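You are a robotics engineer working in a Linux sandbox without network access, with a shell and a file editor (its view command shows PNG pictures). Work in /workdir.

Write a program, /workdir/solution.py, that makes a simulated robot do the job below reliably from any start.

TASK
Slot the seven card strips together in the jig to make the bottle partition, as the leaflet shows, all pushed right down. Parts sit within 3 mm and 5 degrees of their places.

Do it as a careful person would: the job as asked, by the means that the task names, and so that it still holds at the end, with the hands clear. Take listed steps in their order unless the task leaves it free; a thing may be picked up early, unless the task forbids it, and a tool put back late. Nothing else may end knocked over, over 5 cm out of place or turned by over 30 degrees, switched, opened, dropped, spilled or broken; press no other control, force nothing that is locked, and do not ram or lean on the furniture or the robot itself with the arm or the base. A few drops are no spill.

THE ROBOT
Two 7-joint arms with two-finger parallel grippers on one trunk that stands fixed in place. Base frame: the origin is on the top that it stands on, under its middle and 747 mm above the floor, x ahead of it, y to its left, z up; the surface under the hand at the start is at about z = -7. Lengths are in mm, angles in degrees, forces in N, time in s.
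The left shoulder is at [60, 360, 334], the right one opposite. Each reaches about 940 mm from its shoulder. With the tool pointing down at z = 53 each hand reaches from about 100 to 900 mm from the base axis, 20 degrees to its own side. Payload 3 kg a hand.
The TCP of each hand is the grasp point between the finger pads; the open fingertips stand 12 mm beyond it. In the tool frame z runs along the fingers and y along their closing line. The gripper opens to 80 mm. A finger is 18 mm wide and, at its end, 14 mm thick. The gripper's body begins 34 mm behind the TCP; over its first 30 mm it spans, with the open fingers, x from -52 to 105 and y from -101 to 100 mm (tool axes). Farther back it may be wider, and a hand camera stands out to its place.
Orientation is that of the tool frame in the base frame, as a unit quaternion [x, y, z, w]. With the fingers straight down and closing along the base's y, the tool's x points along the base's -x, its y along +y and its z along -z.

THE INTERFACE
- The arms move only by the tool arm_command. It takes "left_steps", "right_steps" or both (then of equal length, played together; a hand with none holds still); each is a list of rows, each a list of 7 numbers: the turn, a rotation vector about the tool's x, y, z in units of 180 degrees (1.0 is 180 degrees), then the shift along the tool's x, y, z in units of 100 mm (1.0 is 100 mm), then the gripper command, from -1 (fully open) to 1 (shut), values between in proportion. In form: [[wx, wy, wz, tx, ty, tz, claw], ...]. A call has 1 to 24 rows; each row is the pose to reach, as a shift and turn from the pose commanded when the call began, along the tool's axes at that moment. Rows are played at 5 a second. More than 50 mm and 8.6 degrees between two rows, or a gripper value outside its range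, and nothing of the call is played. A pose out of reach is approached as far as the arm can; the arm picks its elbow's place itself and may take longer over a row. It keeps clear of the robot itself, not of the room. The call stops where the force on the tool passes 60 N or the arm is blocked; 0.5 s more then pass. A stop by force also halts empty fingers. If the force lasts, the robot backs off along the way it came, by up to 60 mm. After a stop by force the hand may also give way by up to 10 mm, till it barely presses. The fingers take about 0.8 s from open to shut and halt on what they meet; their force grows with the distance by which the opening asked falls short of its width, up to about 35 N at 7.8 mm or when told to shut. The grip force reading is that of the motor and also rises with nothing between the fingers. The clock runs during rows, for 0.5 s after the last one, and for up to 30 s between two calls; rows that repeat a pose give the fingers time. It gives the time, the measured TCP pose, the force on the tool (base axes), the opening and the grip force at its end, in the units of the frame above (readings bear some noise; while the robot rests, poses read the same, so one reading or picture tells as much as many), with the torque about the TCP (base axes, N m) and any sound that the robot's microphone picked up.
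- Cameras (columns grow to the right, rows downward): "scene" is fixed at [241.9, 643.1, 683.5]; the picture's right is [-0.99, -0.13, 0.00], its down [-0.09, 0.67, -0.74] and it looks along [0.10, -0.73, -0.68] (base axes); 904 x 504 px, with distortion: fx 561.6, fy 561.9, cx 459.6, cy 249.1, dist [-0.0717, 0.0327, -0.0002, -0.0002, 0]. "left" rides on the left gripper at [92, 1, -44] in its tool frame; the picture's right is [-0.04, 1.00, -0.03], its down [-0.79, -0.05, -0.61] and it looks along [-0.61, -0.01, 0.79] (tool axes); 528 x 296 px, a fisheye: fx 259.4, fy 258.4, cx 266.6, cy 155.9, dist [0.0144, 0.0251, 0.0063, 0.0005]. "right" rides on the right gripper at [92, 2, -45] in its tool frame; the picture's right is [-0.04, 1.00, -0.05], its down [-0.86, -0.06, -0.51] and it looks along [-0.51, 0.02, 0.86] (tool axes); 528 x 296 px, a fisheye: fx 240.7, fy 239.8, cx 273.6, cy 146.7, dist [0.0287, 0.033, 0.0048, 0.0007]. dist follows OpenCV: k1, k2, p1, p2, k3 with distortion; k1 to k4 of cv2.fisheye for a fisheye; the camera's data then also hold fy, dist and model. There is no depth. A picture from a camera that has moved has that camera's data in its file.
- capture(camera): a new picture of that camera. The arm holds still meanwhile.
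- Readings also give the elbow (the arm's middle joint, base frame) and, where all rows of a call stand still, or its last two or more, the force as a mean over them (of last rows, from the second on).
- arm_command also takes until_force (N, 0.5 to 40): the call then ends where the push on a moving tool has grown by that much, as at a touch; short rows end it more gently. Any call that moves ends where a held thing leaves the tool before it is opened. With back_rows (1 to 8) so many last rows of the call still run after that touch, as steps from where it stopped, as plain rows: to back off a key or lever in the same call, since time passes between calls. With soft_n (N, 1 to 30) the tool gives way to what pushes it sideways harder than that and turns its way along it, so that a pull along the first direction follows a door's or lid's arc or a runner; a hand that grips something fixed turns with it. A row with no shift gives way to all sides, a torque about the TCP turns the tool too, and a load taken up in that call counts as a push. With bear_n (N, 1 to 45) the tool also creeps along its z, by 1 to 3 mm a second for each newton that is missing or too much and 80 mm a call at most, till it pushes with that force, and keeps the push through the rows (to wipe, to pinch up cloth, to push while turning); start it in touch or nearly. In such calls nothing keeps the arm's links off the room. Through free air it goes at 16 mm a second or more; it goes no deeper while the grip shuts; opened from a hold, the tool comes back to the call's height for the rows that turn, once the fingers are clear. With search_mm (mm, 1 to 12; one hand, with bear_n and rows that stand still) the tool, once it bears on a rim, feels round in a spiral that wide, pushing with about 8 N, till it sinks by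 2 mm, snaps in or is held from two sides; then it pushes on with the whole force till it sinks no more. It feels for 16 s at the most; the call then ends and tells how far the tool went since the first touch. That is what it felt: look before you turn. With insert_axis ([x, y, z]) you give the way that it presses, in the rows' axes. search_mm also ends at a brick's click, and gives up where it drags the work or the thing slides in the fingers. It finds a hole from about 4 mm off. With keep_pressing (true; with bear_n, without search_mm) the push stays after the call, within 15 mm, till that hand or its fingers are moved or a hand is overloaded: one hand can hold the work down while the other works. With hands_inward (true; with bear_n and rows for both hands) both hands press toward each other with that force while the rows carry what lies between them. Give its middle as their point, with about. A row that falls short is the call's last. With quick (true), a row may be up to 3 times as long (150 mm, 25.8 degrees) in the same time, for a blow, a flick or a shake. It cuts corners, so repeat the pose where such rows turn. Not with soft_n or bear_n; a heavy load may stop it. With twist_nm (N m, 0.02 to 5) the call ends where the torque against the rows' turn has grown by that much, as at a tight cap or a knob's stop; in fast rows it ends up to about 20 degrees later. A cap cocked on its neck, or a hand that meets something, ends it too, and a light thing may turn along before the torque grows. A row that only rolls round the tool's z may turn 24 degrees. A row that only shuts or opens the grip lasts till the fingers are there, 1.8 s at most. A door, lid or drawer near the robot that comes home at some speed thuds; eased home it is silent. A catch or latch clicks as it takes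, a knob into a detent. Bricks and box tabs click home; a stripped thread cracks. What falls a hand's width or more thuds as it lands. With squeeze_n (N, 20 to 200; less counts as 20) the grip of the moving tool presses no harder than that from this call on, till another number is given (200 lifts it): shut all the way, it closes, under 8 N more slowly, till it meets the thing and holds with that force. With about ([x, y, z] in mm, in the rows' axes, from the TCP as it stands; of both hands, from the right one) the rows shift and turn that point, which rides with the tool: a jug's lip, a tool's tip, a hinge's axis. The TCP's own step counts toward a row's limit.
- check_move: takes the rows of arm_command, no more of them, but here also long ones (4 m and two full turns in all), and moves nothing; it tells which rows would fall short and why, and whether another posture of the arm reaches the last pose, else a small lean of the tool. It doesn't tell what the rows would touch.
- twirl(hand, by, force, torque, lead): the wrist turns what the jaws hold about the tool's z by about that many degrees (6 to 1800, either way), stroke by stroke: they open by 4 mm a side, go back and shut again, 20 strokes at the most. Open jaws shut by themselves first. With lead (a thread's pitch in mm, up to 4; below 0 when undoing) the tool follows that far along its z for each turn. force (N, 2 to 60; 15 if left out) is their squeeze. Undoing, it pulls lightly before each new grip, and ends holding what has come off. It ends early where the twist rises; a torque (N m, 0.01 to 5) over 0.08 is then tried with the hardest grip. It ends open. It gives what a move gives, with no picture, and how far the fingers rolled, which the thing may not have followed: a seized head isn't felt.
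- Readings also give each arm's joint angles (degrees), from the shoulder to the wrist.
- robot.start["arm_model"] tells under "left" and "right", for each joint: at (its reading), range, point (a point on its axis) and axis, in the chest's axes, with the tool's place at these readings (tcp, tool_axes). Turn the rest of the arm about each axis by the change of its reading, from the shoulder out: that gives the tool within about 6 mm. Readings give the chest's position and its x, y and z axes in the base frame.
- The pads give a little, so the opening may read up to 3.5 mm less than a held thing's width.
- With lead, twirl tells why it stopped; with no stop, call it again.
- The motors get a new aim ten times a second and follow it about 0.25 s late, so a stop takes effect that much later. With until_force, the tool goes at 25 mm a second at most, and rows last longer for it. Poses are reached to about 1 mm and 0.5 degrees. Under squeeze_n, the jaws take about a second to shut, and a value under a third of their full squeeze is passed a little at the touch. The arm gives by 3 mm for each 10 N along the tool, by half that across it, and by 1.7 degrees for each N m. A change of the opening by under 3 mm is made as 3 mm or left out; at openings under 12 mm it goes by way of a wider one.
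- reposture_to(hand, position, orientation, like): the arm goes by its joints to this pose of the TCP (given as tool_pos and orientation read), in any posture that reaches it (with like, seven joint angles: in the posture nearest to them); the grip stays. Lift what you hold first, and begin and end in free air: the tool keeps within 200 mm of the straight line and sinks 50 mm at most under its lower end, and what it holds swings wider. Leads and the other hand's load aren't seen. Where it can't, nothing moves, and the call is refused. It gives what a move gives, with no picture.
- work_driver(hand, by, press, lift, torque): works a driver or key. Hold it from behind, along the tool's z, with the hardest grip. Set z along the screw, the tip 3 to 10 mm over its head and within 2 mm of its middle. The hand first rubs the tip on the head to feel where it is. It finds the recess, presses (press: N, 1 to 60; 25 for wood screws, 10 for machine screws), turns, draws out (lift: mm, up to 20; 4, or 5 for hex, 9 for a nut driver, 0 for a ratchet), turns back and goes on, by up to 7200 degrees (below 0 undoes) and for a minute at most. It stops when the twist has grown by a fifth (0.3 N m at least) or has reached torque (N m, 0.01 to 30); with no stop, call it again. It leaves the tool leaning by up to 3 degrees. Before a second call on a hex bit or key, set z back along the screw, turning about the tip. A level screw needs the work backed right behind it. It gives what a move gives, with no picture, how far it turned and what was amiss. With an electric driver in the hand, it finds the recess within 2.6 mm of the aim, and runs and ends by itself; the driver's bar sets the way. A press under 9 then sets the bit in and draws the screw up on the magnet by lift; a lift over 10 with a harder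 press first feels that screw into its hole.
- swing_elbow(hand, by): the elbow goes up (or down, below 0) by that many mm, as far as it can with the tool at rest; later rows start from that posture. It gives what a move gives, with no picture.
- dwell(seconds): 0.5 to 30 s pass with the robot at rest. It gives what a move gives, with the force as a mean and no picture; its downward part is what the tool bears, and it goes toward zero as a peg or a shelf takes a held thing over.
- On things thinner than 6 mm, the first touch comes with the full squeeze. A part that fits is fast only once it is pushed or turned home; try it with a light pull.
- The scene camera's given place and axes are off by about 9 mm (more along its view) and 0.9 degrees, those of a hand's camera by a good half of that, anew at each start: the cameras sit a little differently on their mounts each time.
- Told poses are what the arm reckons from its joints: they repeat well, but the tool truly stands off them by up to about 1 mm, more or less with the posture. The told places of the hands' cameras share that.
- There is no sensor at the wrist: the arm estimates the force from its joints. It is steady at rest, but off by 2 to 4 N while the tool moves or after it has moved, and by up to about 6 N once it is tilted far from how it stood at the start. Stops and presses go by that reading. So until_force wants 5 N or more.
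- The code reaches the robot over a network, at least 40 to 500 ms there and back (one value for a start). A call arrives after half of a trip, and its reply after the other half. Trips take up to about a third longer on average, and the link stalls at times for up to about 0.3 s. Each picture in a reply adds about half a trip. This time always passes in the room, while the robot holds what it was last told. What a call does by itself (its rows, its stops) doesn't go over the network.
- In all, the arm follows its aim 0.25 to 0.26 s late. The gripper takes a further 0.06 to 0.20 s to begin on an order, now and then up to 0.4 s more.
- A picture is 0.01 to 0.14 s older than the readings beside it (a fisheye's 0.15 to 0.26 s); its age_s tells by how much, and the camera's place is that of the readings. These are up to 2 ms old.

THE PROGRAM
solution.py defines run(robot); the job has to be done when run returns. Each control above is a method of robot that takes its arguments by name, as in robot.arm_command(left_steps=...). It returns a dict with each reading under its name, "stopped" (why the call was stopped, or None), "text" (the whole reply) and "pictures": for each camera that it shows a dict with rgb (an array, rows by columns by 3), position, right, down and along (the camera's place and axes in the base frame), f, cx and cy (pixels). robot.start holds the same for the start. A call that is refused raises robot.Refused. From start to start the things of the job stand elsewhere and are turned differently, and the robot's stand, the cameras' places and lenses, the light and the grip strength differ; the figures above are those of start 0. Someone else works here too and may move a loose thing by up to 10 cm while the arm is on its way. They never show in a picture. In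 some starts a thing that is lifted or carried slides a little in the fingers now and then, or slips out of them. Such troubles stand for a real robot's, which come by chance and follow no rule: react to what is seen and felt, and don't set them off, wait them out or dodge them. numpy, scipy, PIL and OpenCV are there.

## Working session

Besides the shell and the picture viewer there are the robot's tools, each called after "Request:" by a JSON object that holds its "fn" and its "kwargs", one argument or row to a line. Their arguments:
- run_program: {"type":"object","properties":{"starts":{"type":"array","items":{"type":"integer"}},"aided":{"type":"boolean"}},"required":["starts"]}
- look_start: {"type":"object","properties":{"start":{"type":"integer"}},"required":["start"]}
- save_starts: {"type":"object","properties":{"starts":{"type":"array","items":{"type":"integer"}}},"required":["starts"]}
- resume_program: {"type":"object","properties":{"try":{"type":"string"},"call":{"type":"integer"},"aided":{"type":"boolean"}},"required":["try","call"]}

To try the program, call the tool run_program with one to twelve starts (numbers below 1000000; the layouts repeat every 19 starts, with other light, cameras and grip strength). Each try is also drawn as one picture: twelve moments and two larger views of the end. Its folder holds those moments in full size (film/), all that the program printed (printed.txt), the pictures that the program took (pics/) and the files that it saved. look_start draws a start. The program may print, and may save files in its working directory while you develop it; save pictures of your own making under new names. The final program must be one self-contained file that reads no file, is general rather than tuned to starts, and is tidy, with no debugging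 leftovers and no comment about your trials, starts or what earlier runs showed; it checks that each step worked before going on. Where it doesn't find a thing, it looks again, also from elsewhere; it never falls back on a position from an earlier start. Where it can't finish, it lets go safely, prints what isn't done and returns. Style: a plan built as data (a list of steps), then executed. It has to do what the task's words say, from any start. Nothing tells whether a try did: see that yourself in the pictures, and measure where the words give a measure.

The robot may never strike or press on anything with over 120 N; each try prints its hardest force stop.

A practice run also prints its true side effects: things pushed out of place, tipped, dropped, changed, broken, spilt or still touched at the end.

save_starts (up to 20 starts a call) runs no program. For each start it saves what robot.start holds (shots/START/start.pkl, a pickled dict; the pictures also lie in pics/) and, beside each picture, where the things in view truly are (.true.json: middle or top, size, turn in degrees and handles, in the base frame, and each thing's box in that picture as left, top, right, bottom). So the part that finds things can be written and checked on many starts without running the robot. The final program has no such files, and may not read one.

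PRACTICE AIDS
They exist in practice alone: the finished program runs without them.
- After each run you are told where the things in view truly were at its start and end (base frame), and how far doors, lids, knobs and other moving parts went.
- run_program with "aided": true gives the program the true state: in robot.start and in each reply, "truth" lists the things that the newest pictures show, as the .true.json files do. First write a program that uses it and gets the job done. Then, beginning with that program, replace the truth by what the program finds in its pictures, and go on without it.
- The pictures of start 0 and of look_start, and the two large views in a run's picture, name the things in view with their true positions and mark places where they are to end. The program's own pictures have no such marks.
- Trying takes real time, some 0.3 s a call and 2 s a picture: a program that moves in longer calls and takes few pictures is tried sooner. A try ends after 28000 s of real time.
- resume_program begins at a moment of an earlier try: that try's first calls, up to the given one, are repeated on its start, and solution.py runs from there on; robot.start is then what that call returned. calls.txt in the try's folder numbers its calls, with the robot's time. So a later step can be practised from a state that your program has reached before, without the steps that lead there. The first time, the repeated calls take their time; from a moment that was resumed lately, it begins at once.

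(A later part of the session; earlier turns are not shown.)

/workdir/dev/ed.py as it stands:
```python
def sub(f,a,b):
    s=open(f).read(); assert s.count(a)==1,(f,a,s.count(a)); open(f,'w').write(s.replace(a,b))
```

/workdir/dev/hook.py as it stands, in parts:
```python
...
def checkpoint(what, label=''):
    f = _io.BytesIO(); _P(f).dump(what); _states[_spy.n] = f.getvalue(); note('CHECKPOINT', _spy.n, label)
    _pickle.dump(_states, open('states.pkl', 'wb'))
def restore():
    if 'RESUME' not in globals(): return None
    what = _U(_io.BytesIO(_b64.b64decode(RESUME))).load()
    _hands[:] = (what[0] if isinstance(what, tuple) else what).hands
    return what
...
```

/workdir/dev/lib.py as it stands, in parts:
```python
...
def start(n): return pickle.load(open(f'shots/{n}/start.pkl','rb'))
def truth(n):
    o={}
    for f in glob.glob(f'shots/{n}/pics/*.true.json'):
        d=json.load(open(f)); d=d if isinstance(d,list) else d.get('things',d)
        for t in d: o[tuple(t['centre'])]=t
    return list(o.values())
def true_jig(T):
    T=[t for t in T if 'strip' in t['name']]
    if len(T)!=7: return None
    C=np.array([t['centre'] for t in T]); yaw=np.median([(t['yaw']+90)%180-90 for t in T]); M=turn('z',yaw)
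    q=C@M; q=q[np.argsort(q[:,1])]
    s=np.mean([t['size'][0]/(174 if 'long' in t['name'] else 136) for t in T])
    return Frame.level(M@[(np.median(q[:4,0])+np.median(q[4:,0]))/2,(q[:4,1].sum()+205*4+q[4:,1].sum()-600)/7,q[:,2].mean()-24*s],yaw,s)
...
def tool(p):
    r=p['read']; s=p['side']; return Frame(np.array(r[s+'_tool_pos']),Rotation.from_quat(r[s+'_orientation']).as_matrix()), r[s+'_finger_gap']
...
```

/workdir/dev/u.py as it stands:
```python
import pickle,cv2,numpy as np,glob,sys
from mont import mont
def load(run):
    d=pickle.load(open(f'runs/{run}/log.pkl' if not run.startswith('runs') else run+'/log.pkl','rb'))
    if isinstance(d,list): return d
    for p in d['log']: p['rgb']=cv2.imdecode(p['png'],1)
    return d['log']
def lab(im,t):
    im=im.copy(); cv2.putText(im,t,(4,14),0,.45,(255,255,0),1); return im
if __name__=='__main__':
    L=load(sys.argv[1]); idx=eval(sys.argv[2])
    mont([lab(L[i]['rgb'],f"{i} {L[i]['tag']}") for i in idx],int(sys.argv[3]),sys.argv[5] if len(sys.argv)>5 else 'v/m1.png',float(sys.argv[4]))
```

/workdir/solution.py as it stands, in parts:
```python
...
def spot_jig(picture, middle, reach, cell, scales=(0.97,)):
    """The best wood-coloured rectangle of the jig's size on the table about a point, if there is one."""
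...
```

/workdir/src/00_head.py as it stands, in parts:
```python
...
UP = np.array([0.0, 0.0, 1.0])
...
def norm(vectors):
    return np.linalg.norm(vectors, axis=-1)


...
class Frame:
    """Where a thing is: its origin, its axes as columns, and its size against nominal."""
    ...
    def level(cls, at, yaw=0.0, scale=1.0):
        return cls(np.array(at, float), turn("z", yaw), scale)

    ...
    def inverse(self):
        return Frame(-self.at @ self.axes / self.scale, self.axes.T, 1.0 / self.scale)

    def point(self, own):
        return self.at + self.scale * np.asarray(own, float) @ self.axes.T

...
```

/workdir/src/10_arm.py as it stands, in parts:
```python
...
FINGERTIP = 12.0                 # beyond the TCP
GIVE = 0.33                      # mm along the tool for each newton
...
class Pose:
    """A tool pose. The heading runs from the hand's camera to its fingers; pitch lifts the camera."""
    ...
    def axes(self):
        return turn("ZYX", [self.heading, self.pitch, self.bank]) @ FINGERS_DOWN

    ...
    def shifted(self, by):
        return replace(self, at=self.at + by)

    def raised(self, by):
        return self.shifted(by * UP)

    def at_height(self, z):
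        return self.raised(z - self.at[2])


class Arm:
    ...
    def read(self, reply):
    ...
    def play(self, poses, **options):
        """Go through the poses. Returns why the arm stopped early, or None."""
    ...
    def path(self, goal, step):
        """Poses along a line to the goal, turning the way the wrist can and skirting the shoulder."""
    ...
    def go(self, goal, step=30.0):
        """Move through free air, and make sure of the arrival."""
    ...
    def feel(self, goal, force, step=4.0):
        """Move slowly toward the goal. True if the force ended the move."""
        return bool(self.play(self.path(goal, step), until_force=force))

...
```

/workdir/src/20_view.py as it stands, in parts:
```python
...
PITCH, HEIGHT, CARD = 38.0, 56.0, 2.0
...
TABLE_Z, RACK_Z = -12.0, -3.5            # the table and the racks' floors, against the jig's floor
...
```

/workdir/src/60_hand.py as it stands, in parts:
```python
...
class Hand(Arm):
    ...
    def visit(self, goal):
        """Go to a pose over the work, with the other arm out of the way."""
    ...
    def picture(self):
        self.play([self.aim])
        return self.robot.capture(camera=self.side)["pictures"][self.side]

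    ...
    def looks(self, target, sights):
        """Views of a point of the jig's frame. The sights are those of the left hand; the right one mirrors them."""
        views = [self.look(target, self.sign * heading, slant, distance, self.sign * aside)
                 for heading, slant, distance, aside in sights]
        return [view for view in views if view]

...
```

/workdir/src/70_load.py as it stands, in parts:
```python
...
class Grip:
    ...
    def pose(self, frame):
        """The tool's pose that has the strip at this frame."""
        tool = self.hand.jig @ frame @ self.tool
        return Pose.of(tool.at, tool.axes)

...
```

```bash
cd /workdir && cat src/70_load.py src/80_job.py; cat dev/x7.py dev/hook.py dev/build.py
```

```text
# ---------------------------------------------------------------- a strip in the hand

GRIP_DEPTH = 11.0       # of the TCP under the strip's top edge
JAWS = 14.0             # an opening that fits between neighbouring strips
LIFT = 90.0             # a carried strip clears all others
ALONG = {"long": (0.0, PITCH, -PITCH), "short": (PITCH / 2, -PITCH / 2)}      # grips that stay clear of the slots

# Heights over its place: where a strip first meets something, and from where on it stands by itself.
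ENTRY = {"long": 25.0, "short": 57.0}
CAUGHT = {"long": 13.0, "short": 46.0}
# The way down, in stages: till what height, at how many mm a row, and with what sway across and along the jig.
WAY_DOWN = {"long": [(12.0, 0.4, (2.0, 2.0)), (0.0, 1.5, (0.0, 0.0))],
            "short": [(41.0, 0.75, (0.0, 1.8)), (29.0, 1.2, (0.0, 0.0)), (17.0, 0.4, (0.0, 2.0)),
                      (0.0, 0.75, (0.0, 1.0))]}
# What to try while a strip gets no further: by how much the aim may run ahead of it, and the sway.
COAXING = {"long": [(5.0, (0, 0)), (2.0, (3, 3)), (4.0, (3, 3)), (1.0, (4, 4)), (5.0, (3, 3))],
           "short": [(11.0, (0, 0)), (12.0, (0, 3)), (5.0, (0, 4)), (13.0, (2, 3)), (3.0, (3, 4)), (15.0, (0, 3.5))]}


def half_turned(frame, turned):
    return frame.nudged([0, 0, 0, 0, 0, 180.0 * turned])


@dataclass(frozen=True, eq=False)
class Grip:
    """A way to hold a strip: by which hand, where along it, and with what pitch of the tool."""
    hand: Hand
    kind: str
    along: float
    pitch: float

    @property
    def tool(self):
        """The tool in the strip's frame."""
        return Frame(np.array([self.along, 0.0, HEIGHT / 2 - GRIP_DEPTH]),
                     turn("y", self.pitch) @ FINGERS_DOWN, 1.0 / self.hand.jig.scale)

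    def pose(self, frame):
        """The tool's pose that has the strip at this frame."""
        tool = self.hand.jig @ frame @ self.tool
        return Pose.of(tool.at, tool.axes)

    def cost(self, *frames):
        poses = [self.pose(frame) for frame in frames]
        strain = max(self.hand.strain(pose.raised(by)) for pose in poses for by in (0.0, LIFT))
        return (10.0 * strain + 100.0 * (strain > 1.0) + abs(self.pitch) / 10.0 + abs(self.along - 5.0) / 10.0
                + sum(self.hand.overhang(pose) + abs(self.hand.span(pose) - 470.0) / 300.0 for pose in poses))


class Load:
    """A strip between the fingers, from the grasp to the release."""

    def __init__(self, grip, frame):
        self.hand = hand = grip.hand
        self.kind, self.source, self.way_up = grip.kind, grip.pose(frame), hand.jig.axes @ frame.axes[:, 2]
        hand.opening = JAWS
        hand.visit(self.drawn(65.0))
        hand.go(self.drawn(28.0))
        if hand.feel(self.source, 10.0) and norm(hand.pose.at - self.source.at) > 3.0:
            raise Trouble(f"the fingers met something on their way round a {self.kind} strip")
        hand.set_jaws(0.0)
        self.grip = replace(grip, along=frame.inverse.point(hand.tool.at)[0])
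        self.first_offset, self.first_gap = self.offset(), hand.gap
        if not 0.5 * CARD < hand.gap < 1.5 * CARD:
            hand.set_jaws(JAWS)
            raise Trouble(f"the fingers did not get hold of a {self.kind} strip")

    def drawn(self, by):
        """The tool's pose with the strip drawn so far out of its rack."""
        return self.source.shifted(by * self.way_up)

    def offset(self):
        """How far the hand's camera shows the strip off its place in the fingers."""
        view, meant = self.hand.view(), self.hand.tool @ self.grip.tool.inverse
        return meant.change_to(fit_shape([view], STRIPS[self.kind], meant, (1.5, 0.5, 2, 0.3, 2, 0.3),
                                         (6, 4, 3, 2, 1.5), pivot=self.grip.tool.at).frame)

    def check_by_feel(self):
        """The pads sink deeper into a strip that has slid partly out from between them."""
        if not self.hand.holds:
            raise Trouble(f"a {self.kind} strip slipped out of the fingers")
        if self.hand.gap < self.first_gap - 0.25:
            raise Trouble(f"a {self.kind} strip slid in the fingers")

    def check_by_sight(self):
        along, _, down, _, tipped, _ = np.abs(self.offset() - self.first_offset)
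        note('inhand %.1f %.1f %.1f' % (along, down, tipped))  #dev
        self.check_by_feel()
        if along > 3.0 or down > 4.5 or tipped > 2.5:
            raise Trouble(f"a {self.kind} strip shifted in the fingers")

    def carry_to(self, home):
        hand = self.hand
        hand.go(self.drawn(20.0), 5.0)
        self.check_by_feel()
        hand.go(self.drawn(20.0).raised(LIFT - 20.0), 15.0)
        self.check_by_feel()
        hand.visit(home.raised(LIFT))
        self.check_by_feel()
        met = hand.feel(home.raised(ENTRY[self.kind] + 4.0), 8.0)
        self.check_by_sight()
        if met:
            raise Trouble(f"a {self.kind} strip met something over the jig")

    def put_back(self):
        """Stand the strip in its rack again, by feel."""
        hand = self.hand
        if norm((hand.aim.at - self.source.at)[:2]) > 20.0:
            hand.go(hand.aim.at_height(self.source.at[2] + LIFT), 15.0)
            hand.visit(self.drawn(20.0).raised(LIFT - 20.0))
        if not hand.feel(self.drawn(20.0), 8.0):
            hand.feel(self.source, 8.0, 2.0)
        hand.set_jaws(JAWS)

    def work_down(self, home):
        """Ease the strip down to its place, swaying it past the slots' mouths, and let go of it."""
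        hand, coaxing, stalls = self.hand, COAXING[self.kind], 0
        height = hand.pose.at[2] - home.at[2]
        while hand.holds and stalls < len(coaxing) and height > (3.0 if stalls else 0.0):
            pace, sway = next(how for till, *how in WAY_DOWN[self.kind] if height >= till * hand.jig.scale)
            lead, more_sway = coaxing[stalls]
            level = max(hand.aim.at[2] - home.at[2] - len(SWAY) * pace, height - lead)
            hand.sway(home.raised(level), np.maximum(sway, more_sway))
            before, height = height, min(height, hand.pose.at[2] - home.at[2])
            stalls = stalls + 1 if before - height < 1.0 else 0
            note('down %.1f' % height, stalls)  #dev
        say(f'{self.kind[0]}{hand.side[0].upper()}{height:.1f}')  #dev
        if height > CAUGHT[self.kind] * hand.jig.scale:
            self.check_by_feel()
            raise Trouble(f"a {self.kind} strip did not go into its slots")
        hand.play([home.raised(height + 0.5)] * 2)
        hand.set_jaws(JAWS)
        hand.go(home.raised(max(height, 0.0) + 60.0), 15.0)


# ---------------------------------------------------------------- the job

RACK_Y = 207.0          # a rack stands about here, beyond each end of the jig
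PRESS_N = 38.0


class Job:
    """The two hands, the strips that still stand loose, and those that are in the jig."""

    def __init__(self, robot):
        self.robot = robot
        self.hands = left, right = Hand(robot, "left"), Hand(robot, "right")
        left.partner, right.partner = right, left
        self.loose, self.seated = [], []

    @property
    def busy_hand(self):
        return min(self.hands, key=lambda hand: hand.aim.at[2])

    def find_jig(self):
        self.robot.tag = 'jig'  #dev
        rough = spot_jig(self.robot.start["pictures"]["scene"], np.array([350.0, 0.0, 5.0]), 700.0, 6.0)
        self.clear_hands()
        for hand in self.hands:
            hand.study_jig(rough)

    def find_strips(self):
        self.robot.tag = 'rack'  #dev
        self.loose = []
        for hand in (self.busy_hand, self.busy_hand.partner):
            middle = (0.0, RACK_Y * hand.sign)
            views = hand.looks([*middle, 50.0], [(0, 8, 190, -125), (0, 8, 190, 125)])
            self.loose += find_standing(views, middle, (100.0, 80.0), self.seated)
        note('found', [(s.kind, s.frame.at) for s in self.loose])  #dev

    def choose(self, strips, place):
        """The easiest way to bring one of the strips to the place: the strip, the grip, and its frames at both ends."""
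        options = [(strip, Grip(hand, strip.kind, along, pitch),
                    half_turned(strip.frame, turned), half_turned(place.frame, laid_turned))
                   for strip in strips for hand, along, pitch, turned, laid_turned in itertools.product(
                       self.hands, ALONG[strip.kind], (0.0, 10.0, 20.0, -8.0), (False, True), (False, True))]
        return min(options, key=lambda option: option[1].cost(*option[2:]) + abs(option[2].yaw) / 180.0
                   + 0.5 * (option[1].hand is not self.busy_hand))

    def pick(self, place):
        """Take hold of a strip for the place, after a last look at it. Returns it with the tool's pose there."""
        if not any(strip.kind == place.kind for strip in self.loose):
            self.find_strips()
        strips = [strip for strip in self.loose if strip.kind == place.kind]
        if not strips:
            raise Lost(f"no {place.kind} strip is to be found")
        strip, grip, *_ = self.choose(strips, place)
        self.loose.remove(strip)
        self.robot.tag = 'strip'  #dev
        views = grip.hand.looks(strip.frame.at + 25.0 * UP, [(0, 12, 165, -95), (0, 12, 165, 95)])
        seen = find_standing(views, strip.frame.at[:2], (45.0, 5.0), self.loose + self.seated)
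        if not seen or seen[0].kind != place.kind:
            raise Trouble(f"a {place.kind} strip no longer stands where it did")
        _, grip, source, target = self.choose(seen[:1], place)
        note('plan', strip.kind, source.at, grip.hand.side, grip.along, grip.pitch, round(source.yaw), round(target.yaw), strip.frame.change_to(seen[0].frame))  #dev
        self.robot.tag = f'held {grip.kind} {grip.along:.2f} {grip.pitch}'  #dev
        load = Load(grip, source)
        return load, load.grip.pose(target)

    def slot_in(self, place):
        for _ in range(8):
            try:
                self.bring(*self.pick(place))
                self.seated.append(place)
                return
            except Lost:
                raise
            except Trouble as trouble:
                print(f"{trouble}; looking again")
                self.loose = []
                checkpoint(self, 'trouble')  #dev
        raise Trouble(f"no {place.kind} strip would go in")

    def bring(self, load, home):
        try:
            load.carry_to(home)
            load.work_down(home)
        except Trouble:
            if load.hand.holds:
                load.put_back()
            raise

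    def push_down(self, place):
        """Press on the strip's top edge with shut fingers, till it is felt to be right down all along."""
        for _ in range(3):
            heights = [self.press(place.frame.point([along, 0.0, HEIGHT / 2])) for along in (0.0, -PITCH, PITCH)]
            say('p' + ','.join('%.1f' % h for h in heights))  #dev
            if max(heights[1:]) < 1.5:
                return
        raise Trouble(f"a {place.kind} strip stays {max(heights):.0f} mm high")

    def press(self, point):
        """Press on a point of the jig's frame. Returns how far over it the fingertips stay."""
        options = [(hand, Pose(hand.jig.point(point) + FINGERTIP * UP, hand.jig.yaw + heading))
                   for hand in self.hands for heading in range(-180, 180, 45)]
        hand, flush = min(options, key=lambda option: option[0].effort(option[1]))
        return hand.press(flush, PRESS_N)

    def inspect(self):
        """Look the partition over, and press again what has come up meanwhile."""
        self.robot.tag = 'inspect'  #dev
        for _ in range(4):
            high = [place for place, rise in self.rises(self.seated) if rise > 1.8]
            if not high:
                return
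            for place in high:
                self.push_down(place)
        if any(rise > 3.0 for _, rise in self.rises(self.seated)):
            raise Trouble("a strip does not stay down")

    def rises(self, places):
        """For each place, how far the higher end of its strip stands above it."""
        views = self.busy_hand.looks(30.0 * UP, [(0, 30, 175, -70), (0, 0, 175, 70), (-90, 10, 185, 0)])
        for place in places:
            fit = fit_seated(views, place, [other for other in self.seated if other is not place])
            ends = [[end * LENGTH[place.kind] / 2, 0.0, 0.0] for end in (1, -1)]
            note('seated', place.kind, place.frame.change_to(fit.frame), round(fit.support, 2))  #dev
            yield place, np.max((fit.frame.point(ends) - place.frame.point(ends))[:, 2]) * (place.kind == "short")

    def clear_hands(self):
        for hand in (self.busy_hand, self.busy_hand.partner):
            hand.park()

    def let_go(self):
        """Set down whatever a hand still holds, and take both hands out of the way."""
        for hand in self.hands:
            if hand.holds:
                hand.feel(hand.aim.at_height(hand.jig.at[2] + TABLE_Z + 2.0 * FINGERTIP), 8.0, 2.0)
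                hand.set_jaws(JAWS)
        self.clear_hands()


class Lost(Trouble):
    """A thing is nowhere to be found."""


# ---------------------------------------------------------------- the plan

@dataclass(frozen=True)
class Step:
    words: str
    action: Callable
    arguments: tuple = ()


# The leaflet's steps: the long strips with their slots up, then the inner and the outer short ones with theirs down.
LEAFLET = [("long", [("far", PITCH, 0.0), ("middle", 0.0, 0.0), ("near", -PITCH, 0.0)]),
           ("short", [("inner left", 0.0, 0.5 * PITCH), ("inner right", 0.0, -0.5 * PITCH)]),
           ("short", [("outer left", 0.0, 1.5 * PITCH), ("outer right", 0.0, -1.5 * PITCH)])]


def make_plan():
    plan = [Step("find the jig", Job.find_jig), Step("find the strips", Job.find_strips)]
    for kind, places in LEAFLET:
        for name, x, y in places:
            place = Strip(kind, Frame.level([x, y, HEIGHT / 2], 90.0 if kind == "long" else 0.0))
            plan.append(Step(f"slot in the {name} {kind} strip", Job.slot_in, (place,)))
            if kind == "short":
                plan.append(Step(f"push the {name} {kind} strip right down", Job.push_down, (place,)))
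        plan.append(Step("check that all strips so far are right down", Job.inspect))
    return plan + [Step("take the hands clear", Job.clear_hands)]


def run(robot):
    job, plan = restore() or Job(robot), make_plan()  #dev
#final    job, plan = Job(robot), make_plan()
    for number, step in enumerate(plan):
        if number < getattr(job, 'number', 0): continue  #dev
        job.number = number; checkpoint(job, step.words)  #dev
        try:
            step.action(job, *step.arguments)
        except (Trouble, robot.Refused) as trouble:
            print(f"Stopped: {trouble}.")
#final            print("Not done: " + "; ".join(rest.words for rest in plan[number:]) + ".")
            with suppress(Trouble, robot.Refused):
                job.let_go()
            return
    print("The partition is made, with all seven strips right down.")
def find(hand, at, kind):
    s=hand.jig.scale
    known=JIG+RACKS['left'].placed(Frame.level([0,200/s,0]))+RACKS['right'].placed(Frame.level([0,-205/s,0]))
    hand.opening=80.0
    V=hand.looks(at,[(0, 8, 190, -100), (0, 8, 190, 100), (-60, 15, 190, 0)])
    f=find_fallen(V,[kind],np.array(at,float),known).frame
    print('seen',f.at,'long axis',f.axes[:,0],'up',f.axes[:,2],'w%.0f'%DBG['worth'])
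    return f
def slide(hand,f,to,turn_by,rows):
    yaw=f.yaw
    first=min((Pose(hand.jig.point(f.at)+(FINGERTIP+1)*UP,hand.jig.yaw+yaw+k) for k in (90,-90)),key=lambda p:hand.strain(p)+hand.strain(replace(p,heading=p.heading+turn_by))+abs(wrap(p.heading))/180)
    hand.visit(first); hand.go(first.raised(12)); hand.feel(first.raised(-4),6.0,1.5)
    print('touch',hand.tool.at,hand.force)
    a=hand.aim; d=hand.jig.point(to)-hand.jig.point(f.at); d[2]=0
    hand.play([Pose(a.at+d*k,a.heading+turn_by*k) for k in [0,0,*np.linspace(0,1,rows),1]],bear_n=7)
    print('slid',hand.tool.at,hand.force)
    hand.aim=hand.aim.at_height(hand.pose.at[2]-GIVE*hand.force[2]); hand.go(hand.aim.raised(30),10)
def run(robot):
    job=restore(); hand=job.busy_hand
    f=find(hand,[-159,84,0],'long')
    for i in range(3):
        up=f.axes[:,2]; need=wrap(180-np.degrees(np.arctan2(up[1],up[0])))
        if abs(need)<4 and abs(f.at[0]+112)<4: break
        print('need',need)
        slide(hand,f,[-112,0,0] if abs(need)<80 else [-175,f.at[1],0],np.clip(need,-80,80),14)
        f=find(hand,[*hand.tool.at[:2],0],'long')
    checkpoint((job,f),'wall')

DBG = {}; SHOWQ = False; SHOWT = False
np.set_printoptions(suppress=True, precision=2, linewidth=200)
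import pickle as _pickle, time as _time, traceback as _tb
class _Spy:
    def __init__(s, robot):
        s._r = robot; s.start = robot.start; s.Refused = robot.Refused; s.log = []; s.lines = []; s.last = robot.start; s.tag = ''; s.n = 0; s.seen = []; s.drop_in = None; s.said = set()
        s.n = globals().get('RESUME_AT', 0)
        if not s.n and ('left' not in s.start.get('pictures', {}) or 'right' not in s.start['pictures']):
            s.start = dict(s.start); s.start['pictures'] = {c: robot.capture(camera=c)['pictures'][c] for c in ('left', 'right', 'scene')}
    def __getattr__(s, name):
        f = getattr(s._r, name)
        def call(**kw):
            fake = False
            if name == 'arm_command' and s.drop_in is not None:
                key = [k for k in kw if k.endswith('_steps')][0]; rows = kw[key]
                if s.last[key[:-5]+'finger_gap'] < 4 and rows[0][6] == 1.0:
                    if s.drop_in < len(rows):
                        kw[key] = rows[:s.drop_in]+[row[:6]+[0.8] for row in (rows+rows[-1:]*2)[s.drop_in:s.drop_in+4]]; fake = True; s.drop_in = None
                    else: s.drop_in -= len(rows)
            r = f(**kw); s.n += 1
            if fake:
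                r = dict(f(**{key: [[0, 0, 0, 0, 0, 0, 1.0]]*3})); s.n += 1; r['stopped'] = '): test drop, held thing left'
            if name == 'capture':
                c = kw['camera']; p = dict(r['pictures'][c]); p['side'] = c; p['tag'] = s.tag; p['n'] = s.n
                p['truth'] = r.get('truth'); p['read'] = {k: v for k, v in s.last.items() if k.startswith(('left_', 'right_'))}
                p['eye'] = {h.side: (h.eye.first_guess.at, h.eye.first_guess.yaw, h.eye.first_guess.scale, h.eye.values.copy()) for h in _hands if h.eye}.get(c)
                p['png'] = cv2.imencode('.png', p.pop('rgb'))[1]
                s.log.append(p); s.lines.append(f'{s.n} capture {c} #{len(s.log)-1} {s.tag}')
            elif name == 'check_move':
                s.lines.append(f"{s.n} check {r['text'][:300]}")
            else:
                s.last = r
                for side in ('left', 'right'):
                    if side+'_steps' in kw or kw.get('hand') == side:
                        o = {k: v for k, v in kw.items() if not k.endswith('_steps')}
                        extra = [l for l in r['text'].split('\n') if not l.startswith(('left', 'right', 'time', 'chest', 'stopped', 'truth')) and l not in s.said]; s.said.update(extra)
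                        P = Pose.of(r[side+'_tool_pos'], Rotation.from_quat(r[side+'_orientation']).as_matrix())
                        h = [h for h in _hands if h.side == side and h.eye]
                        J = Frame.level(h[0].jig.at, h[0].jig.yaw) if h else ORIGIN
                        f1 = lambda v: '['+' '.join('%.1f' % x for x in v)+']'
                        tr = ''
                        T = [t for t in r.get('truth') or [] if 'strip' in t['name']]
                        if T:
                            t = min(T, key=lambda t: norm(t['centre']-P.at+15*UP))
                            if norm(t['centre']-P.at) < 70 and r[side+'_finger_gap'] < 4:
                                tr = ' in%s t%d' % (f1(turn('z', P.heading).T @ (t['centre']-P.at)), t['tilt']); T.remove(t)
                            for t in T:
                                key = (*t['centre'], t['tilt'])
                                if not any(np.abs(np.subtract(key, k)).max() < 1.5 for k in s.seen):
                                    s.seen.append(key); tr += ' NEW%s%s y%d t%d' % (t['name'][0], f1(J.inverse.point(t['centre'])), (t['yaw']-J.yaw+45) % 180-45, t['tilt'])
                        s.lines.append(f"{s.n} t{r['time']:.0f} {name[:3]} {side[0]} {f1(J.inverse.point(P.at))} h{wrap(P.heading-J.yaw):.1f} p{P.pitch:.1f} b{P.bank:.1f} F{f1(r[side+'_wrist_force'] @ J.axes)}{' T'+f1(10*np.array(r[side+'_torque']) @ J.axes) if SHOWT else ''} g{r[side+'_finger_gap']}{tr} {' '.join(f'{k[:5]}={v}' for k, v in o.items())} {('STOP '+r['stopped'].split('):')[-1][:40]) if r['stopped'] else ''} {extra or ''}" + (f" q{[round(x) for x in r[side+'_joint angles']]}" if SHOWQ else ''))
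            return r
        return call
_run = run
def run(robot):
    spy = _Spy(robot); t0 = _time.time(); c0 = _time.process_time()
    globals()['_spy'] = spy
    try:
        _run(spy)
    except Exception:
        print(_tb.format_exc()[-900:])
    finally:
        _pickle.dump({'log': spy.log, 'truth': robot.start.get('truth')}, open('log.pkl', 'wb'))
        open('trace.txt', 'w').write('\n'.join(spy.lines)+'\n')
        _score(); print('real %.0f cpu %.0f' % (_time.time()-t0, _time.process_time()-c0))
def say(t): print(t, end=' ')
def note(*a):
    _spy.lines.append('   # '+' '.join(str(x) for x in a))

_hands = []
_hi = Hand.__init__
def _hinit(self, *a):
    _hi(self, *a); _hands.append(self)
Hand.__init__ = _hinit

import io as _io, base64 as _b64
_states = {}
class _P(_pickle.Pickler):
    def persistent_id(self, o):
        if isinstance(o, type) and globals().get(o.__name__) is o and o is not Rotation: return o.__name__
        if o is _spy: return '_spy'
class _U(_pickle.Unpickler):
    def persistent_load(self, name): return globals()[name]
def checkpoint(what, label=''):
    f = _io.BytesIO(); _P(f).dump(what); _states[_spy.n] = f.getvalue(); note('CHECKPOINT', _spy.n, label)
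    _pickle.dump(_states, open('states.pkl', 'wb'))
def restore():
    if 'RESUME' not in globals(): return None
    what = _U(_io.BytesIO(_b64.b64decode(RESUME))).load()
    _hands[:] = (what[0] if isinstance(what, tuple) else what).hands
    return what
def _score():
    h = [h for h in _hands if h.eye]
    if not h: return
    T = [t for t in _spy._r.capture(camera='scene').get('truth') or [] if 'strip' in t['name']]
    J = Frame.level(h[0].jig.at, h[0].jig.yaw)
    if T: print('\nEND', ' '.join('%s%d,%d,%d/%d' % (t['name'][0], *J.inverse.point(t['centre']).round(), t['tilt']) for t in T))
import sys,glob,pickle,base64
# usage: build.py dev1.py [dev2.py ...] [RUN:CALL]
src=''.join(open(f).read() for f in sorted(glob.glob('src/*.py')))
res=''
if sys.argv[1:]==['final']:
    src=''.join(l[6:] if l.startswith('#final') else l for l in src.splitlines(True) if not l.rstrip().endswith('#dev'))
    open('solution.py','w').write(src); compile(src,'solution.py','exec'); sys.exit()
for a in sys.argv[1:]:
    if ':' in a:
        run,n=a.split(':'); res="\nRESUME = %r\n"%base64.b64encode(pickle.load(open(f'runs/{run}/states.pkl','rb'))[int(n)])+f'RESUME_AT = {n}\n'
    else: src+='\n'+open(a).read()
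open('solution.py','w').write(src+open('dev/hook.py').read()+res)
compile(open('solution.py').read(),'solution.py','exec')
```

View /workdir/runs/030_start17/film.png

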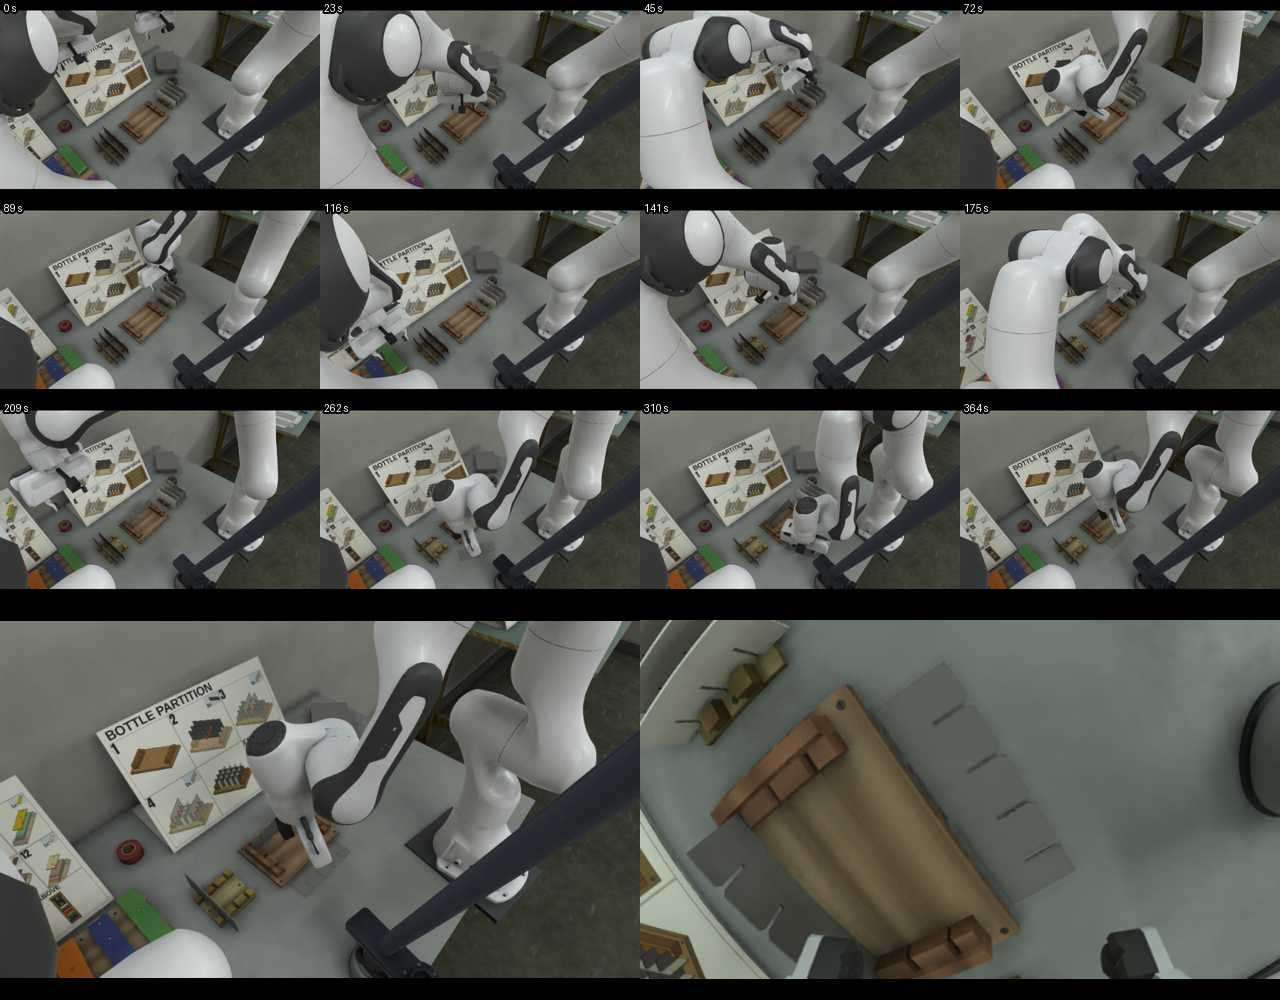

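```bash
cd /workdir && cat dev/lib.py dev/f1.py dev/x6.py; tail -25 runs/030_start17/trace.txt; cat runs/030_start17/printed.txt
```

```text
import sys,glob,json,re,time; sys.path.insert(0,'dev')
for f in sorted(glob.glob('src/*.py')): exec(compile(open(f).read(),f,'exec'))
from u import *
np.set_printoptions(suppress=True,linewidth=200,precision=2)
def start(n): return pickle.load(open(f'shots/{n}/start.pkl','rb'))
def truth(n):
    o={}
    for f in glob.glob(f'shots/{n}/pics/*.true.json'):
        d=json.load(open(f)); d=d if isinstance(d,list) else d.get('things',d)
        for t in d: o[tuple(t['centre'])]=t
    return list(o.values())
def true_jig(T):
    T=[t for t in T if 'strip' in t['name']]
    if len(T)!=7: return None
    C=np.array([t['centre'] for t in T]); yaw=np.median([(t['yaw']+90)%180-90 for t in T]); M=turn('z',yaw)
    q=C@M; q=q[np.argsort(q[:,1])]
    s=np.mean([t['size'][0]/(174 if 'long' in t['name'] else 136) for t in T])
    return Frame.level(M@[(np.median(q[:4,0])+np.median(q[4:,0]))/2,(q[:4,1].sum()+205*4+q[4:,1].sum()-600)/7,q[:,2].mean()-24*s],yaw,s)
def draw(view,shape,frame,others=NOTHING,sc=2,col=(0,255,0),im=None,spacing=3):
    if im is None: im=cv2.resize((255*(view.picture['rgb']/255)**.7).astype(np.uint8),None,fx=sc,fy=sc,interpolation=cv2.INTER_CUBIC)
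    p,_=view.sample(shape,frame,others,spacing)
    for u,v in (view.project(frame.point(p))+.5)*sc-.5: im[int(round(v)),int(round(u))]=col
    return im
def tool(p):
    r=p['read']; s=p['side']; return Frame(np.array(r[s+'_tool_pos']),Rotation.from_quat(r[s+'_orientation']).as_matrix()), r[s+'_finger_gap']
HOME=Frame.level([0,0,0])
def rect(view,o,ex,ey,xr,yr,res=0.12,g=5):
    xs=np.arange(xr[0],xr[1],res); ys=np.arange(yr[1],yr[0],-res)
    P=o+xs[None,:,None]*np.array(ex,float)+ys[:,None,None]*np.array(ey,float)
    im=cv2.remap(view.picture['rgb'].astype(np.float32),view.project(P).astype(np.float32),None,cv2.INTER_CUBIC)
    im=np.clip(255*(np.maximum(im,0)/np.percentile(im,99))**.7,0,255).astype(np.uint8)
    for x in np.arange(np.ceil(xr[0]/g)*g,xr[1],g):
        for y in np.arange(np.ceil(yr[0]/g)*g,yr[1],g):
            cv2.circle(im,(int((x-xr[0])/res),int((yr[1]-y)/res)),2 if x%(2*g)==0 and y%(2*g)==0 else 1,(255,0,0) if x==0 or y==0 else (0,255,0),-1)
    return im
DBG={}
def eye_of(p):
    at,yaw,s,v=p['eye']; e=Eye(Frame.level(at,yaw,s)); e.values=v; e.jig=e.frames(v,ORIGIN)[0]; return e
def view_of(p): return eye_of(p).view(p,*tool(p))
exec(open('dev/lib.py').read())
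def cases(run):
    L=load(run); G={}
    for p in L:
        if p['tag'].startswith('fallen'): G.setdefault(p['tag'],[]).append(p)
    for tag,P in G.items():
        _,kind,x,y=tag.split(); e=eye_of(P[0]); s=e.jig.scale; mid=np.array([min(float(x),0),float(y),15])
        T={}
        for p in P[::-1]:
            for t in p['truth']:
                if 'strip' in t['name'] and all(norm(np.subtract(t['centre'],k))>8 for k in T): T[tuple(t['centre'])]=t
        T=list(T.values())
        for t in T: t['at']=e.jig.inverse.point(t['centre'])
        if len(T)<3:
            mk=lambda k,at,yaw,tilt: dict(name=k+' strip',at=np.array(at,float),yaw=yaw+e.jig.yaw,tilt=tilt)
            V=[view_of(p) for p in P]
            T=[mk(kind,mid,0,90)]+[mk(q.kind,q.frame.at,0,0) for y in (207,-207) for q in find_standing([V[0],V[2]],(0,y),(100,80),[])]
            T+=[mk('long',[x,0,28],90,0) for x in (38,0,-38)[:{'6':2,'4':0,'7':1}[run[-1]]]]
        me=min([t for t in T if kind in t['name']],key=lambda t:norm(t['at'][:2]-mid[:2])-t['tilt'])
        known=JIG+RACKS['left'].placed(Frame.level([0,200/s,0]))+RACKS['right'].placed(Frame.level([0,-205/s,0]))
        others=[Strip(t['name'].split()[0],Frame.level(t['at'],t['yaw']-e.jig.yaw)) for t in T if t is not me and t['tilt']<8]
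        yield tag,[view_of(p) for p in P],kind,mid,known+shapes_of(others),me
if __name__=='__main__':
  ims=[]
  for r in sys.argv[1:]:
    for tag,V,kind,mid,known,me in cases(f'029_start{r}'):
        t=time.time(); f=find_fallen(V,[kind],mid,known); t=time.time()-t
        print(r,tag[7:],'true',me['at'].round(),me['tilt'],'err',f and (f.frame.at-me['at']).round(1),f and round(np.degrees(np.arccos(f.frame.axes[2,2]))),'w %.1f'%DBG['worth'],np.round(DBG['guesses']),'%.0fs'%t)
        if f: ims.append(lab(draw(V[1],STRIPS[kind],f.frame,known,1)[20:250,110:430],f'{r} {tag[7:]}'))
  mont(ims,5,'v/m1.png',1.2)
PLACES = [s.arguments[0] for s in make_plan() if s.action is Job.slot_in]
SIGHTS = [(0, 8, 215, -115), (0, 35, 230, 0), (0, 8, 215, 115), (-90, 5, 215, 70), (-45, 0, 210, 0)]
def run(robot):
    rng = np.random.default_rng(int(abs(robot.start['pictures']['scene']['position'][0])*1000))
    job = Job(robot); job.find_jig(); job.find_strips()
    def shoot(hand, at, kind):
        robot.tag = f'fallen {kind} {at[0]:.0f} {at[1]:.0f}'; hand.opening = 80.0
        hand.looks([min(at[0], 0), at[1], 15.0], SIGHTS); checkpoint(job, 'fallen')
    def attempt(place, drop=None, table=False):
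        try:
            load, home = job.pick(place)
        except Trouble as t:
            return print(t)
        robot.drop_in = drop
        try:
            if table:
                load.hand.go(load.drawn(90.0), 15.0)
                load.hand.visit(Pose(load.hand.jig.point([-140, rng.uniform(60, 150)*np.sign(load.hand.tool.at[1]), 130]), load.source.heading+rng.uniform(0, 70)*-load.hand.sign))
                robot.drop_in = 3; load.hand.go(load.hand.aim.raised(-70), 15.0)
            job.bring(load, home); job.seated.append(place)
        except Trouble as t:
            if 'test' not in str(t): print(t)
            if 'left' in str(t)[12:]: shoot(load.hand, load.hand.tool.at, place.kind)
        robot.drop_in = None
    n = rng.integers(0, 4)
    for i in range(n): attempt(PLACES[len(job.seated)])
    if n < 3: attempt(PLACES[len(job.seated)], int(rng.integers(8, 42)))
    attempt(PLACES[3 + rng.integers(0, 4)], int(rng.integers(8, 30 if n == 3 else 16)))
    attempt(PLACES[0 if n < 2 else 3], None, True)
    if n == 3: attempt(PLACES[3], int(rng.integers(8, 16)))
210 t319 arm r [-125.8 149.4 113.2] h0.1 p22.5 b0.2 F[0.3 -1.4 -2.1] g80.1 NEWl[-160.0 54.0 -9.8] y127 t90   
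211 t320 arm r [-126.1 149.3 113.2] h0.2 p22.4 b0.2 F[0.4 -1.6 -1.8] g80.1   
212 capture right #6 
213 t323 arm r [-126.3 -51.1 112.8] h0.2 p22.4 b0.2 F[1.0 0.7 -0.1] g80.1   
214 t324 arm r [-126.3 -50.8 112.7] h0.2 p22.4 b0.1 F[1.1 0.7 -0.1] g80.1   
215 capture right #7 
216 t326 arm r [-148.8 69.5 115.6] h60.0 p15.4 b-0.0 F[0.9 -0.7 -1.1] g80.1   
217 t327 arm r [-148.7 69.2 115.6] h60.0 p15.4 b-0.0 F[0.9 -0.5 -1.2] g80.1   
218 capture right #8 
219 t336 arm r [-160.1 53.4 104.9] h37.2 p-0.2 b-0.1 F[2.2 0.9 -1.7] g80.1   
220 t337 arm r [-160.3 53.8 15.2] h37.4 p0.2 b-0.1 F[0.7 0.1 -0.7] g80.1   
221 t340 arm r [-160.2 54.3 3.6] h37.3 p0.1 b0.0 F[1.1 0.5 0.1] g80.1 until=6.0 STOP  the force on the tool changed by as muc 
222 t344 arm r [-103.0 0.1 3.1] h-0.0 p-0.3 b-0.0 F[0.1 0.8 5.8] g80.1 bear_=7  
223 t346 arm r [-104.1 0.1 31.3] h-0.0 p-0.3 b-0.0 F[2.0 -0.9 -0.9] g80.1   
224 t347 arm r [-103.6 -0.4 105.4] h-0.0 p-0.3 b-0.0 F[1.1 0.3 -2.1] g80.1   
225 t349 arm r [-68.3 98.0 113.0] h-0.1 p22.3 b-0.1 F[0.9 -0.6 0.5] g80.1 NEWl[-103.5 1.6 -9.8] y90 t90   
226 t350 arm r [-68.3 97.9 112.9] h-0.1 p22.3 b-0.1 F[0.7 -1.0 1.1] g80.1   
227 capture right #9 
228 t352 arm r [-68.5 -102.7 112.6] h0.0 p22.3 b0.0 F[1.1 0.9 -0.4] g80.1   
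229 t353 arm r [-68.4 -102.4 112.6] h-0.1 p22.3 b-0.1 F[0.9 1.1 -0.6] g80.1   
230 capture right #10 
231 t356 arm r [-91.0 17.8 116.6] h60.0 p15.3 b0.2 F[0.9 -1.5 0.1] g80.1   
232 t357 arm r [-90.8 17.6 116.7] h59.8 p15.3 b0.3 F[0.8 -1.5 0.0] g80.1   
233 capture right #11 
   # CHECKPOINT 233 wall
seen [-158.88   83.27  -10.33] long axis [-0.5  -0.87 -0.  ] up [ 0.87 -0.5   0.03] w32
need -150.23778124587943
touch [-159.11   83.69    3.89] [ 0.  -0.8 -0.2]
slid [-173.83   84.05    3.45] [ 1.2 -0.6  7.2]
seen [-178.44   55.57  -10.69] long axis [-0.93 -0.36 -0.  ] up [ 0.36 -0.93 -0.03] w31
need -110.87188146455685
touch [-177.93   56.78    3.67] [ 1.8 -0.1  0.1]
slid [-174.51   56.24    3.89] [ 1.2 -1.8  8. ]
seen [-173.34   58.56  -10.56] long axis [ 0.61 -0.8   0.  ] up [-0.8  -0.61 -0.02] w36
need -37.279101371451475
touch [-173.23   58.77    3.89] [1.  0.7 0.1]
slid [-111.33    0.16    3.38] [0.  0.8 5.8]
seen [-92.47 -18.73  15.23] long axis [ 0.03 -1.   -0.04] up [ 0.29  0.04 -0.96] w18
real 115 cpu 26
```

```bash
cd /workdir && cat > dev/x8.py <<'EOF'
def run(robot):
    job,f=restore(); hand=job.busy_hand; J=hand.jig; s=J.scale
    hand.opening=62.0
    a=Pose(J.point([-139.3-9/s-8,1.7,TABLE_Z])+FINGERTIP*UP,J.yaw)
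    ex=J.axes[:,0]
    hand.visit(a); hand.go(a.raised(10)); hand.feel(a.raised(-4),6.0,1.0)
    print('table',hand.tool.at,hand.force)
    hand.play([hand.aim]*3,bear_n=5); print('bear',hand.tool.at,hand.force)
    hand.aim=a.at_height(hand.pose.at[2]-GIVE*hand.force[2])
    a=a.at_height(hand.pose.at[2]-0.2)
    hand.play([a]*2); print('rest',hand.tool.at,hand.force)
    print(hand.feel(a.shifted(ex*16),6.0,0.7),hand.tool.at,hand.force)
    hand.play([hand.aim]*2); print('rest',hand.tool.at,hand.force)
    checkpoint((job,a),'touch')
    R=HEIGHT*s; b=hand.pose.at; b=replace(a,at=a.at+ex*((b-a.at)@ex+0.8))
    for lo,hi in ((0,8),(8,20),(20,40),(40,60),(60,80),(80,90),(90,96)):
        P=[b.shifted(ex*R*(1-np.cos(t))).raised(R*np.sin(min(t,0.6))) for t in np.radians(np.linspace(lo,hi,6))]
        r=hand.play(P); T=[t for t in robot.last['truth'] if 'strip' in t['name']]; t=min(T,key=lambda t:norm(t['centre']-hand.pose.at))
        print(hi,r,hand.tool.at,hand.force@J.axes,J.inverse.point(t['centre']),t['tilt'])
    hand.go(hand.aim.shifted(-ex*15),2); hand.go(hand.aim.raised(60),15)
    hand.looks([-80,0,16],[(0, 12, 165, -95), (0, 12, 165, 95)])
    checkpoint(job,'stood')
EOF
python3 dev/build.py dev/x8.py 030_start17:233
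python3 - <<'EOF'
exec(open('dev/lib.py').read())
for n in range(19):
    try: J=true_jig(truth(n))
    except Exception as e: J=None
    if J is None:
        J=spot_jig(start(n)['pictures']['scene'],np.array([350.0,0,5.0]),700.,6.); J=replace(J,scale=1.0); k='~'
    else: k=' '
    K=Frame.level(J.at,J.yaw).inverse
    print(n,k,J.at.round(),round(J.yaw),'post',K.point([0,0,0])[:2].round(),'L',K.point([60,360,0])[:2].round(),'R',K.point([60,-360,0])[:2].round())
EOF
```

```text
0   [311.  36.   5.] -14 post [-293. -110.] L [-322.  254.] R [-148. -445.]
1   [312.  33.   5.] 3 post [-314.  -16.] L [-235.  340.] R [-273. -379.]
2 ~ [344. 108.   5.] 6 post [-353.  -71.] L [-256.  280.] R [-331. -436.]
3   [363.  80.  10.] -3 post [-358.  -99.] L [-317.  264.] R [-280. -456.]
4   [359. -99.   8.] 5 post [-349.  130.] L [-258.  483.] R [-321. -234.]
5   [ 356. -394.    4.] 13 post [-259.  464.] L [-119.  801.] R [-281.  100.]
6 ~ [ 290. -126.    5.] -14 post [-312.   52.] L [-341.  416.] R [-167. -283.]
7   [306. -23.   9.] -8 post [-306.  -20.] L [-297.  345.] R [-197. -368.]
8   [306. -32.  11.] -8 post [-308.  -11.] L [-298.  354.] R [-198. -359.]
9   [317. 115.  10.] 12 post [-334.  -47.] L [-200.  293.] R [-350. -411.]
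10   [280.  24.   5.] -10 post [-272.  -73.] L [-275.  292.] R [-150. -417.]
11 ~ [314.  48.   5.] 6 post [-317.  -15.] L [-220.  337.] R [-295. -379.]
12   [307.   1.  12.] 0 post [-307.   -1.] L [-247.  359.] R [-247. -361.]
13   [282.  38.   7.] -7 post [-275.  -73.] L [-259.  292.] R [-172. -423.]
14 ~ [ 278. -120.    5.] -10 post [-295.   70.] L [-298.  435.] R [-173. -274.]
15   [331.  -7.   4.] -1 post [-332.    1.] L [-278.  362.] R [-265. -358.]
16   [299. -95.  10.] -8 post [-310.   52.] L [-300.  417.] R [-200. -296.]
17 ~ [356. -30.   5.] 10 post [-345.   91.] L [-224.  435.] R [-349. -274.]
18   [272.  25.   2.] -13 post [-260.  -85.] L [-282.  279.] R [-120. -423.]
```

Request:
{"fn": "resume_program", "kwargs": {
  "try": "030_start17",
  "call": 233,
  "aided": true
}}

```text
start 17: the program ran to its end; ended at 375 s after 9 calls; force stops 0; side effects: the hand isn't clear of part long; part short was dropped, not set down; picture: runs/031_start17/film.png
truly, at the start (base frame, mm): 
truly, at the end (base frame, mm): 
table [-156.83    1.11    1.64] [0.3 1.1 0.4]
bear [-156.78    1.43    1.64] [-0.1  0.   6.2]
rest [-156.89    1.45    1.64] [ 0.8  0.4 -0.4]
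True [-145.74    1.33    1.75] [-0.7 -0.3  0.4]
rest [-145.74    1.33    1.75] [-0.5 -0.3  0.4]
Traceback (most recent call last):
  File "solution.py", line 1308, in run
    _run(spy)
    ~~~~^^^^^
  File "solution.py", line 1244, in run
    r=hand.play(P); T=[t for t in robot.last['truth'] if 'strip' in t['name']]; t=min(T,key=lambda t:norm(t['centre']-hand.pose.at))
                                                                                  ~~~^^^^^^^^^^^^^^^^^^^^^^^^^^^^^^^^^^^^^^^^^^^^^^^
ValueError: min() iterable argument is empty

real 16 cpu 0
```

```bash
cd /workdir && python3 - <<'EOF'
import sys; sys.path.insert(0,'dev')
from ed import sub
sub('dev/x8.py',"    hand.opening=62.0\n","    hand.opening=62.0; hand.picture()\n")
EOF
python3 dev/build.py dev/x8.py 030_start17:233
```

```text
(no output)
```

Request:
{"fn": "resume_program", "kwargs": {
  "try": "030_start17",
  "call": 233,
  "aided": true
}}

```text
start 17: the program ran to its end; ended at 376 s after 11 calls; force stops 0; side effects: the hand isn't clear of part long; part short was dropped, not set down; picture: runs/032_start17/film.png
truly, at the start (base frame, mm): 
truly, at the end (base frame, mm): 
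table [-156.71    1.2     1.85] [ 0.5 -1.  -0.2]
bear [-156.68    1.42    1.85] [-0.4 -1.3  6. ]
rest [-156.8     1.33    1.85] [ 0.5 -0.7 -0.3]
True [-146.33    1.75    1.64] [-0.6  0.  -1.4]
rest [-146.33    1.75    1.64] [-0.4 -0.3 -1.2]
Traceback (most recent call last):
  File "solution.py", line 1308, in run
    _run(spy)
    ~~~~^^^^^
  File "solution.py", line 1244, in run
    r=hand.play(P); T=[t for t in robot.last['truth'] if 'strip' in t['name']]; t=min(T,key=lambda t:norm(t['centre']-hand.pose.at))
                                                                                  ~~~^^^^^^^^^^^^^^^^^^^^^^^^^^^^^^^^^^^^^^^^^^^^^^^
ValueError: min() iterable argument is empty

real 11 cpu 0
```

```bash
cd /workdir && python3 - <<'EOF'
import sys; sys.path.insert(0,'dev')
from ed import sub
sub('dev/x8.py',"T=[t for t in robot.last['truth'] if 'strip' in t['name']]; t=min(T,key=lambda t:norm(t['centre']-hand.pose.at))","robot.capture(camera=hand.side)")
sub('dev/x8.py',",J.inverse.point(t['centre']),t['tilt'])",")")
EOF
python3 dev/build.py dev/x8.py 030_start17:233
```

```text
(no output)
```

Request:
{"fn": "resume_program", "kwargs": {
  "try": "030_start17",
  "call": 233,
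  "aided": true
}}

```text
start 17: the program ran to its end; ended at 398 s after 33 calls; force stops 0; side effects: part short was dropped, not set down; picture: runs/033_start17/film.png
truly, at the start (base frame, mm): 
truly, at the end (base frame, mm): 
table [-157.1     1.48    1.75] [ 0.1 -0.4  0.2]
bear [-157.05    1.8     1.64] [-0.4  0.5  4.9]
rest [-157.05    1.8     1.64] [-0.2 -1.1  3.5]
True [-154.87    1.79    1.75] [ 0.4  0.8 -0.3]
rest [-154.87    1.79    1.75] [ 0.5  0.7 -0.4]
8 None [-154.05    1.44    9.1 ] [ 0.6 -0.7 -2.8]
20 None [-150.32    1.51   19.91] [ 0.79 -1.44 -2.3 ]
40 None [-140.76    1.75   32.68] [ 0.48 -0.18 -0.4 ]
60 None [-125.73    1.24   32.46] [ 0.44  0.84 -1.1 ]
80 None [-107.58    1.76   32.68] [-1.46 -0.88 -1.3 ]
90 None [-97.59   1.94  33.12] [-0.13  0.43 -1.1 ]
96 None [-92.2    1.41  32.9 ] [ 0.17 -2.15 -1.5 ]
real 25 cpu 0
```

```bash
cd /workdir && cat > dev/x8.py <<'EOF'
def run(robot):
    job,f=restore(); hand=job.busy_hand; J=hand.jig; s=J.scale
    hand.opening=62.0
    b=Pose(J.point([-135.6-9/s,1.7,TABLE_Z])+FINGERTIP*UP,J.yaw)
    ex=J.axes[:,0]; a=b.shifted(-ex*12)
    hand.visit(a); hand.go(a.raised(10)); hand.feel(a.raised(-4),6.0,1.0)
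    hand.play([hand.aim]*3,bear_n=5); print('bear',hand.tool.at,hand.force)
    hand.aim=a.at_height(hand.pose.at[2]-GIVE*hand.force[2])
    z=hand.pose.at[2]+0.3; a=a.at_height(z); b=b.at_height(z)
    hand.play([a]*2); print('rest',hand.tool.at,hand.force)
    hand.play(hand.path(b.shifted(-ex),1.5)); print('rest',hand.tool.at,hand.force)
    checkpoint((job,b),'touch')
    try:
        hand.play([hand.aim]*5,bear_n=6,insert_axis=[-1,0,0]); print('bear',hand.tool.at,hand.force)
    except robot.Refused as e: print(e)
    for k in (0,0.5,1.0,1.5):
        hand.play([b.shifted(ex*k)]*2); print(k,hand.tool.at,hand.force)
    R=HEIGHT*s; b=b.shifted(ex*1.5)
    for lo,hi in ((0,8),(8,20),(20,40),(40,60),(60,80),(80,90),(90,96)):
        P=[b.shifted(ex*R*(1-np.cos(t))).raised(R*np.sin(min(t,0.6))) for t in np.radians(np.linspace(lo,hi,6))]
        r=hand.play(P); robot.capture(camera=hand.side)
        print(hi,r,hand.tool.at,hand.force@J.axes)
    hand.go(hand.aim.shifted(-ex*15),2); hand.go(hand.aim.raised(60),15)
    hand.looks([-80,0,16],[(0, 12, 165, -95), (0, 12, 165, 95)])
    checkpoint(job,'stood')
EOF
python3 dev/build.py dev/x8.py 030_start17:233
```

```text
(no output)
```

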